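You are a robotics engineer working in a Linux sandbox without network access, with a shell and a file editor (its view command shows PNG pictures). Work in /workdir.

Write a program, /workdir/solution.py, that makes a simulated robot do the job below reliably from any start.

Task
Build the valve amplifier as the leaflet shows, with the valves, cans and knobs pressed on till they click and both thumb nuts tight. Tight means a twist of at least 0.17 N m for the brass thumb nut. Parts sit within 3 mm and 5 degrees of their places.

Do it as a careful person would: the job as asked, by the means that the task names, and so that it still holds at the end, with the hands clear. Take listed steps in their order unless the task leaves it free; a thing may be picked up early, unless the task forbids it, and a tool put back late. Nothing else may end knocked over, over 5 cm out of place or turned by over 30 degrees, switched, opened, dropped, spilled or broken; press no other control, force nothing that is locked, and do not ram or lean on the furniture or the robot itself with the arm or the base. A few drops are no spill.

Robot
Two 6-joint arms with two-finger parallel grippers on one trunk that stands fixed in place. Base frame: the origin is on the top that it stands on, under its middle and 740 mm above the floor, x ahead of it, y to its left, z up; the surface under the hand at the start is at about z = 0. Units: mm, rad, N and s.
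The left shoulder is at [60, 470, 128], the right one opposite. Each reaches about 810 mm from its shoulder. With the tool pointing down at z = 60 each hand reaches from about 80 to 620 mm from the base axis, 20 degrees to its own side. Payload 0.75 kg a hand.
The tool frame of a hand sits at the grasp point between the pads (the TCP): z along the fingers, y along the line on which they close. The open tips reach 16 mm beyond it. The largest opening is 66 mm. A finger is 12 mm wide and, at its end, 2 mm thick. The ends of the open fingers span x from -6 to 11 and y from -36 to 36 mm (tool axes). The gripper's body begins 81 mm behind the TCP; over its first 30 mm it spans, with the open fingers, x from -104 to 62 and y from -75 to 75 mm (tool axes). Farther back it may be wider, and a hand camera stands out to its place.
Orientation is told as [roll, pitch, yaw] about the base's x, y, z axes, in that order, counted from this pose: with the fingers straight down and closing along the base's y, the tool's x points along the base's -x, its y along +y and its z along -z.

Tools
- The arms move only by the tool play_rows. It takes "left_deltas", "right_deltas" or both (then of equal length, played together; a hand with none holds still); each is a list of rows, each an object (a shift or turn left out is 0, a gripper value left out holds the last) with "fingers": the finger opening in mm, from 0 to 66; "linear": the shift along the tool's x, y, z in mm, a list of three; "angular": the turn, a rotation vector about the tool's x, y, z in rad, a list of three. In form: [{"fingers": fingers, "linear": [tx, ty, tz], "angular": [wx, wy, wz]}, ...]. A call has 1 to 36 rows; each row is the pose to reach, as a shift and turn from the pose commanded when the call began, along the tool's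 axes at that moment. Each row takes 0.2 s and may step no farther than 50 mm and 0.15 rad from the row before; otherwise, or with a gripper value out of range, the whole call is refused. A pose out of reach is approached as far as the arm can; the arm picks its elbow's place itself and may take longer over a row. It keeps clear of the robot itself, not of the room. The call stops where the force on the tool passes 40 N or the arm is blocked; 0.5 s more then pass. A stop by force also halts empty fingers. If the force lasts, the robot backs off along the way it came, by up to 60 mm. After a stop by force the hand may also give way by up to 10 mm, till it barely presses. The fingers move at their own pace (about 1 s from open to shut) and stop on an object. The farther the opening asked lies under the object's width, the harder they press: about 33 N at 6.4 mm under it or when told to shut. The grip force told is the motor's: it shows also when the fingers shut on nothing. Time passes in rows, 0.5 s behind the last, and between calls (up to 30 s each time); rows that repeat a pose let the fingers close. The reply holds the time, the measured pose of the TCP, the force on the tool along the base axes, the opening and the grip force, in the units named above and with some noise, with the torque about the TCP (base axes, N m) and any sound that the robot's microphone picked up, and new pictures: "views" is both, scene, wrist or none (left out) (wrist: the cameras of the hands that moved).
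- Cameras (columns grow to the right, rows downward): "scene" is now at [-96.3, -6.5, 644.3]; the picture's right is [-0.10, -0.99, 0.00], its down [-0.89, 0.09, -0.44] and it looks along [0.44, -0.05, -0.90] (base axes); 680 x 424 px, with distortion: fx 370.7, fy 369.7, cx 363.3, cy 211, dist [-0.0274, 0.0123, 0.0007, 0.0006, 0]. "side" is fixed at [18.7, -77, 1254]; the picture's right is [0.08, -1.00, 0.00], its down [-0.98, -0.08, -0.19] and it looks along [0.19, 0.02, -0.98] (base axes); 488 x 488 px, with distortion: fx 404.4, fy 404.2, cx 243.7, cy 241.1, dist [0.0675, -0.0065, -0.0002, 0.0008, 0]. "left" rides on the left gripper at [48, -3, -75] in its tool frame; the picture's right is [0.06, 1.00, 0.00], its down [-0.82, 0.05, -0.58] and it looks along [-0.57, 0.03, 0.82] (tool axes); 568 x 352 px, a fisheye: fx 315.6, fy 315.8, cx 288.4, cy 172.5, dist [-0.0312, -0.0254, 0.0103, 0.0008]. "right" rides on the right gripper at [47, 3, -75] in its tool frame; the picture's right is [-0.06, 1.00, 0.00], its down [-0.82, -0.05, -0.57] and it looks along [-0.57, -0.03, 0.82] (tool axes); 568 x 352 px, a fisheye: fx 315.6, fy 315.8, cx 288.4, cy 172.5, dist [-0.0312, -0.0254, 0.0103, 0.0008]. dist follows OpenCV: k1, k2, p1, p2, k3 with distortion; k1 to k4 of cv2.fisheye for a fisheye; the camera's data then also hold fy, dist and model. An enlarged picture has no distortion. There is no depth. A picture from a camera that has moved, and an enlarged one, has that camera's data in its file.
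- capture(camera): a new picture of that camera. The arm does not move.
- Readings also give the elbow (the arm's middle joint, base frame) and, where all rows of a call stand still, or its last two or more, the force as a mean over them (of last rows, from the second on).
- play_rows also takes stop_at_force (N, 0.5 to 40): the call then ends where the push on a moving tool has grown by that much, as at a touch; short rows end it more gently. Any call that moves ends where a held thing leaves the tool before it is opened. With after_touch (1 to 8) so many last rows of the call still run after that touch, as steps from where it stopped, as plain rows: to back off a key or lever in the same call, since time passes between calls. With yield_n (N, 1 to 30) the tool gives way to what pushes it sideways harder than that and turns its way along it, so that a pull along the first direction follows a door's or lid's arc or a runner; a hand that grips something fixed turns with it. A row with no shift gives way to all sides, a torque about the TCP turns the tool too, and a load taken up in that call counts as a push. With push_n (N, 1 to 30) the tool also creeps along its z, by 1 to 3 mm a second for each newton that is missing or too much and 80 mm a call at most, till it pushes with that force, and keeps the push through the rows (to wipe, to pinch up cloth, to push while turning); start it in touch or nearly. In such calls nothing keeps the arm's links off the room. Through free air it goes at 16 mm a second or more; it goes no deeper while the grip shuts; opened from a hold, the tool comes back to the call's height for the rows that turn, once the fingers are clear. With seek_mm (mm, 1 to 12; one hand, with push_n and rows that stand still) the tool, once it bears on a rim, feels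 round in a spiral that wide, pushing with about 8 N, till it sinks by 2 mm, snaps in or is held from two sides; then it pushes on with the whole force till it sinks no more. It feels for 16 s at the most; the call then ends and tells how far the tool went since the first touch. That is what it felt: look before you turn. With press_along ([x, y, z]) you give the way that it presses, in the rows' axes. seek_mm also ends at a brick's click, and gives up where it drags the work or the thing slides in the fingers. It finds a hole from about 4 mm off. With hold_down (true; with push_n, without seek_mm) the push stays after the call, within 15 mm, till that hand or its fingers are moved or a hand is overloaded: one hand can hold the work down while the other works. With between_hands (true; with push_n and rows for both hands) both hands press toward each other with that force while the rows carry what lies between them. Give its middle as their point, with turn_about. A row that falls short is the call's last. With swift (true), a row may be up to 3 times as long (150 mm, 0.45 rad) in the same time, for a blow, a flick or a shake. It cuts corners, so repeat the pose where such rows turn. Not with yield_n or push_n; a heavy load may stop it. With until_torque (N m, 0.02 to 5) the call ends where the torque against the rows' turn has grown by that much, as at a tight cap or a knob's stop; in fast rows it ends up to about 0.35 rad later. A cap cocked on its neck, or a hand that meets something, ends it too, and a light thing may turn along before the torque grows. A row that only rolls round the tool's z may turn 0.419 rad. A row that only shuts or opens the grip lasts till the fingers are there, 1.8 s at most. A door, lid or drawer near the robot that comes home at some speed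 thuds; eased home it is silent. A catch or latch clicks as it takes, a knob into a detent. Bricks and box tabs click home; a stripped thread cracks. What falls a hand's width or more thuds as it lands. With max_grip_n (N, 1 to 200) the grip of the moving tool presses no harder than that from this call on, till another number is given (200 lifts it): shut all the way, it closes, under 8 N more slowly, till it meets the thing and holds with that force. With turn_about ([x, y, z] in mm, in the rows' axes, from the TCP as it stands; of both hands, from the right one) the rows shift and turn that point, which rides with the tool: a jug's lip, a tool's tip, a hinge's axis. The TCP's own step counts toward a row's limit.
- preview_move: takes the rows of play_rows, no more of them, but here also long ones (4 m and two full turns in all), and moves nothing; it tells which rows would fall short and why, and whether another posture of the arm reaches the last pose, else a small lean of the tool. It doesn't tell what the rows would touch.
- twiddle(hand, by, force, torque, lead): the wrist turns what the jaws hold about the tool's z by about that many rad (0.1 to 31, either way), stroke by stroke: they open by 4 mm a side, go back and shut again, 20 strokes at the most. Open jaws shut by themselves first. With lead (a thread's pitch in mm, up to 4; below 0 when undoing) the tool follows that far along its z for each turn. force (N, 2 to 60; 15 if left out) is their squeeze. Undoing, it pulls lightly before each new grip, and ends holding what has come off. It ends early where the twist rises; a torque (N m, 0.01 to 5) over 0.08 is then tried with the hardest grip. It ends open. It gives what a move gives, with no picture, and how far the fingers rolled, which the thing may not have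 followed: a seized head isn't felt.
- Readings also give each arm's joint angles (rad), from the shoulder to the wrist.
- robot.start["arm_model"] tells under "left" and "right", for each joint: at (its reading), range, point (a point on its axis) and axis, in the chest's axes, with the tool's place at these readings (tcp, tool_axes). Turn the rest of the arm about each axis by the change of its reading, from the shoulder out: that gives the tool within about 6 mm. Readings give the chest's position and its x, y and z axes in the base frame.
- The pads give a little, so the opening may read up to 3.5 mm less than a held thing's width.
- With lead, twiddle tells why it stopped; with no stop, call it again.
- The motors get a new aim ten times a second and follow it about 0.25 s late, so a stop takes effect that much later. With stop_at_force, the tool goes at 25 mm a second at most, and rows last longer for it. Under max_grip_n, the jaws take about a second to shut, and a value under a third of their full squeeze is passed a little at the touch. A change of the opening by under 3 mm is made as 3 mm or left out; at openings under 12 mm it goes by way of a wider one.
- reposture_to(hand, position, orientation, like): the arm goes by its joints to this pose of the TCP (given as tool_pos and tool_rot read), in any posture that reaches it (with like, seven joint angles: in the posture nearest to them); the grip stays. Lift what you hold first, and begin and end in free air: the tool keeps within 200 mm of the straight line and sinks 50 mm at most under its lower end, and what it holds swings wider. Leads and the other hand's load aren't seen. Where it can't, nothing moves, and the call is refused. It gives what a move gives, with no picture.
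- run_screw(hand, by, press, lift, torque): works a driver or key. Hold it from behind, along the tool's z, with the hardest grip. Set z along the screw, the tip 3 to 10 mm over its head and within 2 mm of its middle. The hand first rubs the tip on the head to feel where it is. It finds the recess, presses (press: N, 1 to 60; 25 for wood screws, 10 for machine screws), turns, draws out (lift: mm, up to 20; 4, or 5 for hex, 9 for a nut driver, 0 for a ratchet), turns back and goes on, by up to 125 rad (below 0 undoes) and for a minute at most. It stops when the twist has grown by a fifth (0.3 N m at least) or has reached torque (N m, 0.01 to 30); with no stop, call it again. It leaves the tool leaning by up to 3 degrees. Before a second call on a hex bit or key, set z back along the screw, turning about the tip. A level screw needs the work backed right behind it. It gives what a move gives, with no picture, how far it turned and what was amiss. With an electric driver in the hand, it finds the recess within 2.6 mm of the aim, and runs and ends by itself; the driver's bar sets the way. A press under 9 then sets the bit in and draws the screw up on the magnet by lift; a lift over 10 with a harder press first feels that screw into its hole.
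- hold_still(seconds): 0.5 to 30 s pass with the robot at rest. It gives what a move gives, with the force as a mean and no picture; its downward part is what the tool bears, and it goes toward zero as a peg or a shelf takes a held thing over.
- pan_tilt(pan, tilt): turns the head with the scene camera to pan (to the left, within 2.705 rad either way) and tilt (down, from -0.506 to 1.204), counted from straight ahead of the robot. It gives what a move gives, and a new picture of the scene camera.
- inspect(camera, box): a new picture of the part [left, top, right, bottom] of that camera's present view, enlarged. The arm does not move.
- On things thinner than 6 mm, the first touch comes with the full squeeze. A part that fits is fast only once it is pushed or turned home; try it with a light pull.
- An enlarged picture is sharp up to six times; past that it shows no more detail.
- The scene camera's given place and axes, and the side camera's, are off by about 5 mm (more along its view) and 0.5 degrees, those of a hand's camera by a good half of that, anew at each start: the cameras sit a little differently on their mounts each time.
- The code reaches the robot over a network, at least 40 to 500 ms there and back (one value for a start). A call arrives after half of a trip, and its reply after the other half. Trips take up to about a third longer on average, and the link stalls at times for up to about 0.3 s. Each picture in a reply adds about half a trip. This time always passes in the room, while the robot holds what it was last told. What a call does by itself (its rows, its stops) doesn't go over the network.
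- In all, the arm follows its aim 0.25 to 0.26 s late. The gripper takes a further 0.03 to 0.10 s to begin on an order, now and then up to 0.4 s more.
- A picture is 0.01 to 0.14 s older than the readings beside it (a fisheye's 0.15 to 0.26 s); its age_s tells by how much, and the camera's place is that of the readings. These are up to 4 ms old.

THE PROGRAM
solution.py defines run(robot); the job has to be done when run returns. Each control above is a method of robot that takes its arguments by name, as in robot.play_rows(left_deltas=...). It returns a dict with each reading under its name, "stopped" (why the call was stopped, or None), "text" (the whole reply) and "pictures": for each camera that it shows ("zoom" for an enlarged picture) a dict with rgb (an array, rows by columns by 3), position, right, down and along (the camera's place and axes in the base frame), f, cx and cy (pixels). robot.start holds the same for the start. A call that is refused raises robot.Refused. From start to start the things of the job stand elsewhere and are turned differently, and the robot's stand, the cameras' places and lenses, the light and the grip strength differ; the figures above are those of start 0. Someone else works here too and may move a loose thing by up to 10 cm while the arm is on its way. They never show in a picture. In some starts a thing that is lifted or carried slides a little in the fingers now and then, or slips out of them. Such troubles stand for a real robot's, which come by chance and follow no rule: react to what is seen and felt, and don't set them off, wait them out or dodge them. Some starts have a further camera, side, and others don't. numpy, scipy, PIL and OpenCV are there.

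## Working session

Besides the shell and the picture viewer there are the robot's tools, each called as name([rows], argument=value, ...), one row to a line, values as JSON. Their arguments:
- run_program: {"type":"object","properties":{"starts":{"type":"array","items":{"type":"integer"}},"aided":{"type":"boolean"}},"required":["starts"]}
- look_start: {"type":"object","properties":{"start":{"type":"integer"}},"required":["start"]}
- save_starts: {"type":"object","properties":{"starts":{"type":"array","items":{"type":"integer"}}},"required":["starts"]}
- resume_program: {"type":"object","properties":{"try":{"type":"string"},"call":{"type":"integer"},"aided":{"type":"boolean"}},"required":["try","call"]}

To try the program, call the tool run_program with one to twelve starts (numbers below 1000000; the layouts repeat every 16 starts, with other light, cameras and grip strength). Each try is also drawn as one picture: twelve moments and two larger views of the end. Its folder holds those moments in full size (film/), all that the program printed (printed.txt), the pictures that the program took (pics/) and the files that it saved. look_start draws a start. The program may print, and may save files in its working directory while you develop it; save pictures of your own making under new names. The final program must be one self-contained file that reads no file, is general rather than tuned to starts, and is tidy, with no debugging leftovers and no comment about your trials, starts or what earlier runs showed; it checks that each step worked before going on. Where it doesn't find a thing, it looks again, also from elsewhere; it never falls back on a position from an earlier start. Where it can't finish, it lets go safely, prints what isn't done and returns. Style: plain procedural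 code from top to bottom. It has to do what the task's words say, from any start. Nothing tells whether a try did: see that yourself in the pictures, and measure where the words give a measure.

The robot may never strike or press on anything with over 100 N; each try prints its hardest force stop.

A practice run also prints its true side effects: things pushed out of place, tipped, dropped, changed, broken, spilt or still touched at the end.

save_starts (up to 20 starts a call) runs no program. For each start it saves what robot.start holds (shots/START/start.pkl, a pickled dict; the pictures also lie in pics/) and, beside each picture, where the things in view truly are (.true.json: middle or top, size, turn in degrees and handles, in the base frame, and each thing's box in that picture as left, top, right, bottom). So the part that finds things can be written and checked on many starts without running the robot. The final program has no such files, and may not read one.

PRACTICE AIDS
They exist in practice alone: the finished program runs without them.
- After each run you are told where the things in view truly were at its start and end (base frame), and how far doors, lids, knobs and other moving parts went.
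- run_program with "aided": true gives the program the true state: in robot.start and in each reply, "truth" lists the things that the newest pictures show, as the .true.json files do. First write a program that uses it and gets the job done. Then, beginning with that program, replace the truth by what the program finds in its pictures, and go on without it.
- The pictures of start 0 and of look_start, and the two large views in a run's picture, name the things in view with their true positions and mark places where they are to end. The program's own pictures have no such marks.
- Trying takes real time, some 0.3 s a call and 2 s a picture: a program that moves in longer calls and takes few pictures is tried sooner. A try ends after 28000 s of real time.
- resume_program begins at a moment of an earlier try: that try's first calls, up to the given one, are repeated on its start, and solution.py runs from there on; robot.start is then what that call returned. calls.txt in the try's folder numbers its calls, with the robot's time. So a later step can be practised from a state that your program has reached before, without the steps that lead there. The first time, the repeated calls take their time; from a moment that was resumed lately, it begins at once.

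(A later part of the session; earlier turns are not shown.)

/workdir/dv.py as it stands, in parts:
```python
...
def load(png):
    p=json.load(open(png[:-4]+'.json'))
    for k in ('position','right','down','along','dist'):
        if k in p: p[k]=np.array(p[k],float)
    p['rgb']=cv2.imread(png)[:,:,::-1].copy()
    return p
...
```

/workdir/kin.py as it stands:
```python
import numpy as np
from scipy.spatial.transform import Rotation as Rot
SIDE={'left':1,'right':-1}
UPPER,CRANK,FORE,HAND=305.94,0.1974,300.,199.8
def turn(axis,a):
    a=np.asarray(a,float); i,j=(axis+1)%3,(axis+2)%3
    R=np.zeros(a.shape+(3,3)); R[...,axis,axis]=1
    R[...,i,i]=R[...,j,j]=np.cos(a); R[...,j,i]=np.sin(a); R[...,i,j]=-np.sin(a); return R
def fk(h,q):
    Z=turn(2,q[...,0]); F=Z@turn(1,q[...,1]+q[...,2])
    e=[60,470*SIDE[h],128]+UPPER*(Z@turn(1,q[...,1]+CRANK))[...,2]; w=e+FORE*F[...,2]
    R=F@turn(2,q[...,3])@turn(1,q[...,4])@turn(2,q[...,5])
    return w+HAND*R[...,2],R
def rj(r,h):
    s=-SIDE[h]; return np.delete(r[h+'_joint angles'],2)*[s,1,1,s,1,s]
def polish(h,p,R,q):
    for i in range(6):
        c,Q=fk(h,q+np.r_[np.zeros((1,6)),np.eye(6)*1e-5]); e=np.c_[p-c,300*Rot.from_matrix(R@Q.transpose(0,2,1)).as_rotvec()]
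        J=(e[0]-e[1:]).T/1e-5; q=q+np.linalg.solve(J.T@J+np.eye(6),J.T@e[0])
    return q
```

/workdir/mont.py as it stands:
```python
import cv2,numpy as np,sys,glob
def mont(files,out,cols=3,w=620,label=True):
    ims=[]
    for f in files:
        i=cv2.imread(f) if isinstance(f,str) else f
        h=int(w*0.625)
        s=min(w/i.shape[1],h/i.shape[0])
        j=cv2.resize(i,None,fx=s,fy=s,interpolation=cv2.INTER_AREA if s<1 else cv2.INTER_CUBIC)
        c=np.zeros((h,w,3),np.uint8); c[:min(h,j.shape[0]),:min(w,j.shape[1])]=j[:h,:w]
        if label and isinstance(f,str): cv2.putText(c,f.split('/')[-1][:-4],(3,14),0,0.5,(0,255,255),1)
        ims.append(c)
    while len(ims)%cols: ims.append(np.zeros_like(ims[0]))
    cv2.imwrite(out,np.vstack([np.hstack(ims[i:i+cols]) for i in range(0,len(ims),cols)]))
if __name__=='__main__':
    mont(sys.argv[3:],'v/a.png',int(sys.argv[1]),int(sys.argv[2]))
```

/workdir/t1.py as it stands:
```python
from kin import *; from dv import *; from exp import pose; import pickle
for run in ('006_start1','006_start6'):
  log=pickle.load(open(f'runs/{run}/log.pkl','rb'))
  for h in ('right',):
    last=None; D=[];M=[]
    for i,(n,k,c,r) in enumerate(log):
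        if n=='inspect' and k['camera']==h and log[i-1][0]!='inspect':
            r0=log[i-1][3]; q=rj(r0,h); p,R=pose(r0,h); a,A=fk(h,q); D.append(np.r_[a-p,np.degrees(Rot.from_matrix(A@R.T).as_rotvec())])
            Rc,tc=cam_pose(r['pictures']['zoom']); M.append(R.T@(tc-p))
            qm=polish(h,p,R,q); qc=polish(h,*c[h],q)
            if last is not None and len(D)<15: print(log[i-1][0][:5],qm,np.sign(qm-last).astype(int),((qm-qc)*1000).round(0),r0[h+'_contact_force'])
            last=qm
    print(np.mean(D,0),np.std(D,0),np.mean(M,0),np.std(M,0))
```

```bash
cd /workdir && sed -i 's/log\[i-1\]\[0\]!=.inspect./log[i-1][0]=="capture"/; s/r0=log\[i-1\]\[3\]/r0=log[i-2][3]/; s/log\[i-1\]\[0\]\[:5\]/log[i-3][0][:5]/' t1.py && python3 t1.py; python3 -c "
import pickle
log=pickle.load(open('/workdir/runs/006_start1/log.pkl','rb'))
for l in log[2:5]: print(l[3]['text'])
log=pickle.load(open('/workdir/runs/004_start1/log.pkl','rb'))
for l in log:
    if l[0]=='preview_move': print(l[3]); break
"
```

```text
repos [ 1.49 -0.23  1.81 -0.61  1.55 -1.06] [ 1 -1  1  1 -1  1] [-2. 25. -1.  2.  4. -3.] [-0.1, 2.4, 2.0]
repos [ 0.77 -0.08  1.66  0.11  1.56 -0.58] [-1  1 -1  1  1  1] [ 3.  3. 11. -5. -3. -2.] [-2.3, -2.2, -2.7]
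repos [ 0.34  0.04  1.46  0.26  1.73 -0.3 ] [-1  1 -1  1  1  1] [ 4.  1. 14. -7. -7. -3.] [-3.6, -0.5, -1.6]
repos [ 0.99 -0.13  1.65 -0.15  1.66 -0.1 ] [ 1 -1  1 -1 -1  1] [-3. 30. -1.  4.  5. -4.] [2.6, 3.6, 2.1]
repos [ 0.47 -0.04  1.49  0.28  1.8  -0.08] [-1  1 -1  1  1  1] [-0.  4. 11. -1. -4. -3.] [-3.8, -1.5, -2.1]
repos [ 0.74  0.06  1.41 -0.    1.98  0.17] [ 1  1 -1 -1  1  1] [-4.  4. 11.  4. -4. -3.] [-2.1, -2.3, -1.5]
repos [ 1.3  -0.17  1.83 -0.38  1.43  0.51] [ 1 -1  1 -1 -1  1] [-3. 26. -0.  8.  5. -3.] [1.0, 2.6, 0.5]
repos [0.94 0.15 1.14 0.22 1.97 0.64] [-1  1 -1  1  1  1] [ 3.  1. 16. -7. -7. -5.] [-2.3, -2.3, -3.4]
repos [ 1.13  0.15  1.32 -0.23  1.76  0.71] [ 1  1  1 -1 -1  1] [-6. 33. -0.  9.  5. -4.] [2.2, 4.5, 2.6]
repos [ 1.23  0.1   1.4  -0.03  1.91  0.97] [ 1 -1  1  1  1  1] [-2. 34. -2. -2. -2. -6.] [1.3, 3.5, 1.0]
repos [0.89 0.07 1.25 0.36 2.09 1.23] [-1 -1 -1  1  1  1] [ 2. 28. 11. -6. -4. -7.] [-0.8, 0.1, -2.6]
repos [ 1.03 -0.07  1.46 -0.04  1.65  1.32] [ 1 -1  1 -1 -1  1] [-2. 29.  1.  4.  2.  0.] [3.2, 2.8, 1.8]
repos [ 1.1  -0.02  1.6   0.19  1.35  1.58] [ 1  1  1  1 -1  1] [-3.  6.  1. -1.  5. -1.] [0.2, 0.3, 1.7]
[ 0.2   0.37 -0.08  0.    0.03  0.03] [0.33 0.19 0.37 0.05 0.05 0.07] [ 47.82   2.65 -75.26] [0.46 0.49 0.19]
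repos [ 1.02  0.1   1.48 -0.24  1.65 -0.39] [ 1 -1  1 -1 -1  1] [-2. 39. -1.  2.  7. -2.] [2.8, 4.7, 2.9]
repos [ 0.84 -0.29  1.85  0.13  1.46 -0.19] [-1 -1  1  1 -1  1] [ 4. 24.  3. -3.  2. -1.] [1.9, 2.8, 1.3]
repos [ 0.71  0.37  1.08  0.25  1.76 -0.13] [-1  1 -1  1  1  1] [ 1.  1. 14. -1. -5. -5.] [-3.9, -3.2, -2.4]
repos [ 0.91 -0.5   1.77  0.08  1.81  0.17] [ 1 -1  1 -1  1  1] [-3. 21. -1.  2. -2.  3.] [1.8, 2.6, 2.1]
repos [ 0.37 -0.9   2.3   0.69  1.27  0.52] [-1 -1  1  1 -1  1] [-4. 14.  2. -1.  7. -2.] [2.4, 0.9, 2.0]
repos [ 1.27 -0.5   1.79 -0.27  1.65  0.57] [ 1  1 -1 -1  1  1] [-6. -6. 14.  7. -6. -6.] [-0.3, -2.1, -3.1]
repos [ 0.8  -0.15  1.52  0.22  1.61  0.7 ] [-1  1 -1  1 -1  1] [ 0. -1. 13. -1.  5. -4.] [-1.5, -2.4, -1.9]
repos [ 1.37 -0.03  1.48 -0.29  1.66  0.74] [ 1  1 -1 -1  1  1] [-6.  2. 11.  8. -2. -5.] [-0.3, -3.8, -2.7]
repos [0.87 0.24 1.25 0.32 1.74 0.85] [-1  1 -1  1  1  1] [ 3.  3. 10. -7. -2. -3.] [-3.1, -3.5, -2.1]
repos [ 1.19 -0.02  1.42  0.05  1.6   0.9 ] [ 1 -1  1 -1 -1  1] [-2. 37. -1.  2.  6. -4.] [2.5, 4.1, 2.4]
repos [0.96 0.24 1.18 0.19 2.03 1.06] [-1  1 -1  1  1  1] [ 1.  2. 11. -0. -7. -4.] [-3.4, -3.1, -1.8]
repos [ 0.7  -0.27  1.88  0.5   1.24  1.43] [-1 -1  1  1 -1  1] [ 1. 30. -0. -3.  9. -3.] [2.8, 1.8, 0.8]
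repos [ 0.55 -0.2   1.68  0.58  1.44  1.43] [-1  1 -1  1  1  1] [  5.  -3.  12. -11.  -6.  -2.] [-3.5, -1.4, -2.4]
[ 0.11  0.36 -0.03 -0.01  0.01  0.07] [0.26 0.25 0.32 0.05 0.07 0.05] [ 47.21   2.83 -75.19] [0.19 0.29 0.15]
clock: 5.2
left_tool_pos: [303.3, 480.1, 294.8]
left_tool_rot: [-0.002, 0.019, -0.002]
left_contact_force: [1.0, -0.5, 0.9]
left_wrist_torque: [0.01, -0.02, 0.01]
left_gripper_width: 66.1
left_gripper_force: 0.2
left_joint angles: [-0.042, -0.346, 0.0, 1.702, 0.002, 1.806, -0.044]
left_elbow: [13.9, 468.0, 430.0]
right_tool_pos: [264.7, -41.0, 272.5]
right_tool_rot: [0.07, 0.696, 2.733]
right_contact_force: [-1.0, -5.4, -2.3]
right_wrist_torque: [0.07, 0.02, 0.08]
right_gripper_width: 66.1
right_gripper_force: 0.1
right_joint angles: [1.384, 0.565, 0.0, 0.749, -0.726, 1.977, -1.571]
right_elbow: [99.1, -263.1, 348.9]
chest position: [0.0, -0.2, 128.0]
chest axes: [[1.0, 0.0, 0.0], [0.0, 1.0, 0.0], [0.0, 0.0, 1.0]]
head pan, tilt: [0.016, 1.108]
clock: 6.5
left_tool_pos: [303.2, 480.1, 294.8]
left_tool_rot: [-0.002, 0.019, 0.0]
left_contact_force: [2.0, -0.8, 1.1]
left_mean force: [2.22, -0.03, 1.13]
left_wrist_torque: [0.03, 0.01, -0.01]
left_gripper_width: 66.1
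left_gripper_force: 0.1
left_joint angles: [-0.042, -0.347, 0.0, 1.702, 0.002, 1.806, -0.044]
left_elbow: [13.9, 468.0, 430.0]
right_tool_pos: [264.3, -40.7, 272.6]
right_tool_rot: [0.07, 0.698, 2.735]
right_contact_force: [-0.6, -2.9, -0.8]
right_mean force: [-0.53, -3.88, -1.47]
right_wrist_torque: [0.03, 0.02, 0.04]
right_gripper_width: 66.1
right_gripper_force: 0.0
right_joint angles: [1.386, 0.565, 0.0, 0.749, -0.726, 1.977, -1.571]
right_elbow: [98.8, -262.0, 349.2]
chest position: [0.0, -0.2, 128.0]
chest axes: [[1.0, 0.0, 0.0], [0.0, 1.0, 0.0], [0.0, 0.0, 1.0]]
head pan, tilt: [0.016, 1.108]
takenTraceback (most recent call last):
  File "<string>", line 5, in <module>
    log=pickle.load(open('/workdir/runs/004_start1/log.pkl','rb'))
                    ~~~~^^^^^^^^^^^^^^^^^^^^^^^^^^^^^^^^^^^^^^^^^
FileNotFoundError: [Errno 2] No such file or directory: '/workdir/runs/004_start1/log.pkl'
```

```bash
cd /workdir && python3 - <<'E'
import pickle,numpy as np
from dv import *
log=pickle.load(open('/workdir/runs/006_start1/log.pkl','rb'))
for l in log[4:6]:
    for k,p in l[3]['pictures'].items(): print(l[1],k,{a:(b.shape if a=='rgb' else b) for a,b in p.items()})
    print(l[3].keys(), l[3]['text'])
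s=pickle.load(open('shots/3/start.pkl','rb'))
for k,p in s['pictures'].items(): print(k,{a:(b.shape if a=='rgb' else b) for a,b in p.items()})
for i in range(16):
    s=pickle.load(open(f'shots/{i}/start.pkl','rb')); print(i,s['left_tool_pos'],s['right_tool_pos'],s['right_tool_rot'],s['head pan, tilt'],'side' in s['pictures'],s['pictures']['right']['f'],s['pictures']['scene']['f'],s['pictures']['scene']['rgb'].shape)
E
grep -h -i -A6 "preview" runs/004_start1/printed.txt | head -20; pip list 2>/dev/null | head -30 | tr '\n' ';' | tr -s ' '
```

```text
{'camera': 'right'} right {'position': array([253.8, -33.9, 360.8]), 'right': array([-0.48, -0.88,  0.02]), 'down': array([-0.88,  0.47, -0.09]), 'along': array([ 0.07, -0.06, -1.  ]), 'f': 315.6, 'cx': 288.4, 'cy': 172.5, 'fy': 315.8, 'dist': array([-0.03, -0.03,  0.01,  0.  ]), 'model': 'fisheye', 'age_s': 0.225, 'rgb': (352, 568, 3)}
dict_keys(['stopped', 'text', 'taken', 'truth', 'pictures']) taken
{'camera': 'right', 'box': [265, 10, 437, 182]} zoom {'position': array([253.8, -33.9, 360.8]), 'right': array([-0.48, -0.88,  0.02]), 'down': array([-0.88,  0.47, -0.09]), 'along': array([ 0.07, -0.06, -1.  ]), 'f': 847.6, 'cx': 71.7, 'cy': 539.8, 'age_s': 0.23, 'rgb': (568, 568, 3)}
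dict_keys(['stopped', 'text', '2.69 times; it has an f, cx and cy of its own', 'truth', 'pictures']) 2.69 times; it has an f, cx and cy of its own
scene {'position': array([-94.3, -11.7, 646.8]), 'right': array([-0.17, -0.98,  0.  ]), 'down': array([-0.86,  0.15, -0.48]), 'along': array([ 0.47, -0.08, -0.88]), 'f': 373.9, 'cx': 363.3, 'cy': 211.0, 'fy': 372.9, 'dist': array([-0.03,  0.01,  0.  ,  0.  ,  0.  ]), 'model': 'radial', 'age_s': 0.137, 'rgb': (424, 680, 3)}
right {'position': array([ 374.4, -407.2,  328.6]), 'right': array([ 0.06,  1.  , -0.  ]), 'down': array([ 0.82, -0.05,  0.56]), 'along': array([ 0.56, -0.04, -0.83]), 'f': 315.6, 'cx': 288.4, 'cy': 172.5, 'fy': 315.8, 'dist': array([-0.03, -0.03,  0.01,  0.  ]), 'model': 'fisheye', 'age_s': 0.18, 'rgb': (352, 568, 3)}
left {'position': array([243.1,  10.2, 304.9]), 'right': array([-0.06,  1.  ,  0.01]), 'down': array([0.82, 0.04, 0.57]), 'along': array([ 0.57,  0.04, -0.82]), 'f': 315.6, 'cx': 288.4, 'cy': 172.5, 'fy': 315.8, 'dist': array([-0.03, -0.03,  0.01,  0.  ]), 'model': 'fisheye', 'age_s': 0.24, 'rgb': (352, 568, 3)}
side {'position': array([ -10. , -100.1, 1071.2]), 'right': array([ 0.06, -1.  ,  0.  ]), 'down': array([-0.96, -0.05, -0.29]), 'along': array([ 0.28,  0.02, -0.96]), 'f': 456.4, 'cx': 243.7, 'cy': 241.1, 'fy': 456.2, 'dist': array([ 0.07, -0.01, -0.  ,  0.  ,  0.  ]), 'model': 'radial', 'age_s': 0.127, 'rgb': (488, 488, 3)}
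0 [395.7, 470.4, 204.4] [281.5, -310.4, 349.7] [-0.007, 0.005, 0.0] [-0.101, 1.11] True 315.6 370.7 (424, 680, 3)
1 [396.7, 470.5, 297.3] [329.6, -402.4, 302.6] [-0.004, 0.005, 0.002] [0.016, 1.108] True 315.6 277.0 (424, 680, 3)
2 [340.4, 99.0, 230.6] [324.4, -142.0, 231.0] [-0.009, 0.007, 0.002] [-0.176, 1.028] True 315.6 302.3 (424, 680, 3)
3 [289.4, 14.5, 229.0] [421.9, -410.4, 253.0] [-0.002, 0.012, 0.002] [-0.176, 1.072] True 315.6 373.9 (424, 680, 3)
4 [395.2, 470.0, 204.1] [282.5, -430.3, 324.7] [-0.002, 0.003, 0.0] [-0.194, 1.108] True 315.6 380.9 (424, 680, 3)
5 [288.2, 37.3, 273.0] [288.3, -302.9, 348.8] [-0.003, 0.008, 0.003] [-0.157, 0.963] True 315.6 367.3 (424, 680, 3)
6 [290.2, 8.6, 229.4] [306.1, -285.3, 302.0] [-0.005, 0.007, 0.002] [-0.164, 1.042] True 315.6 354.3 (424, 680, 3)
7 [346.3, 76.2, 230.1] [320.4, -152.2, 283.0] [-0.007, 0.005, 0.002] [-0.079, 0.997] True 315.6 372.1 (424, 680, 3)
8 [342.8, 91.0, 230.2] [299.2, -190.5, 287.2] [-0.007, 0.007, 0.002] [-0.082, 1.016] True 315.6 310.6 (424, 680, 3)
9 [289.1, 23.7, 230.7] [395.9, -470.4, 225.7] [0.0, 0.009, 0.0] [-0.098, 0.923] True 315.6 370.2 (424, 680, 3)
10 [351.2, 49.9, 230.0] [305.4, -179.0, 281.6] [-0.004, 0.009, 0.003] [-0.162, 0.99] True 315.6 375.5 (424, 680, 3)
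11 [319.8, 153.0, 231.6] [312.0, -169.2, 274.8] [-0.006, 0.005, 0.002] [-0.098, 1.033] True 315.6 328.1 (424, 680, 3)
12 [343.2, 90.1, 230.4] [420.6, -312.4, 231.4] [-0.005, 0.01, 0.002] [-0.127, 0.981] True 315.6 338.0 (424, 680, 3)
13 [288.7, 28.2, 229.9] [312.2, -317.3, 310.2] [-0.003, 0.007, 0.002] [-0.093, 1.051] True 315.6 297.3 (424, 680, 3)
14 [349.5, 60.6, 229.8] [361.3, -210.7, 231.4] [-0.009, 0.009, 0.002] [-0.04, 1.007] True 315.6 383.6 (424, 680, 3)
15 [349.3, 62.2, 229.3] [280.3, -216.3, 301.3] [-0.007, 0.007, 0.002] [-0.021, 0.946] True 315.6 275.3 (424, 680, 3)
```

```bash
cd /workdir && ls runs/006_start1/pics/*png | head -8; python3 mont.py 3 520 runs/006_start1/pics/005_right.png runs/006_start1/pics/006_zoom.png runs/006_start1/pics/010_zoom.png runs/003_start1/pics/00[3-8]_zoom.png
```

```text
runs/006_start1/pics/000_left.png
runs/006_start1/pics/000_right.png
runs/006_start1/pics/000_scene.png
runs/006_start1/pics/000_side.png
runs/006_start1/pics/006_right.png
runs/006_start1/pics/007_zoom.png
runs/006_start1/pics/011_right.png
runs/006_start1/pics/012_zoom.png[ WARN:0@0.020] global loadsave.cpp:275 findDecoder imread_('runs/006_start1/pics/005_right.png'): can't open/read file: check file path/integrity
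Traceback (most recent call last):
  File "/workdir/mont.py", line 15, in <module>
    mont(sys.argv[3:],'v/a.png',int(sys.argv[1]),int(sys.argv[2]))
    ~~~~^^^^^^^^^^^^^^^^^^^^^^^^^^^^^^^^^^^^^^^^^^^^^^^^^^^^^^^^^^
  File "/workdir/mont.py", line 7, in mont
    s=min(w/i.shape[1],h/i.shape[0])
            ^^^^^^^
AttributeError: 'NoneType' object has no attribute 'shape'
```

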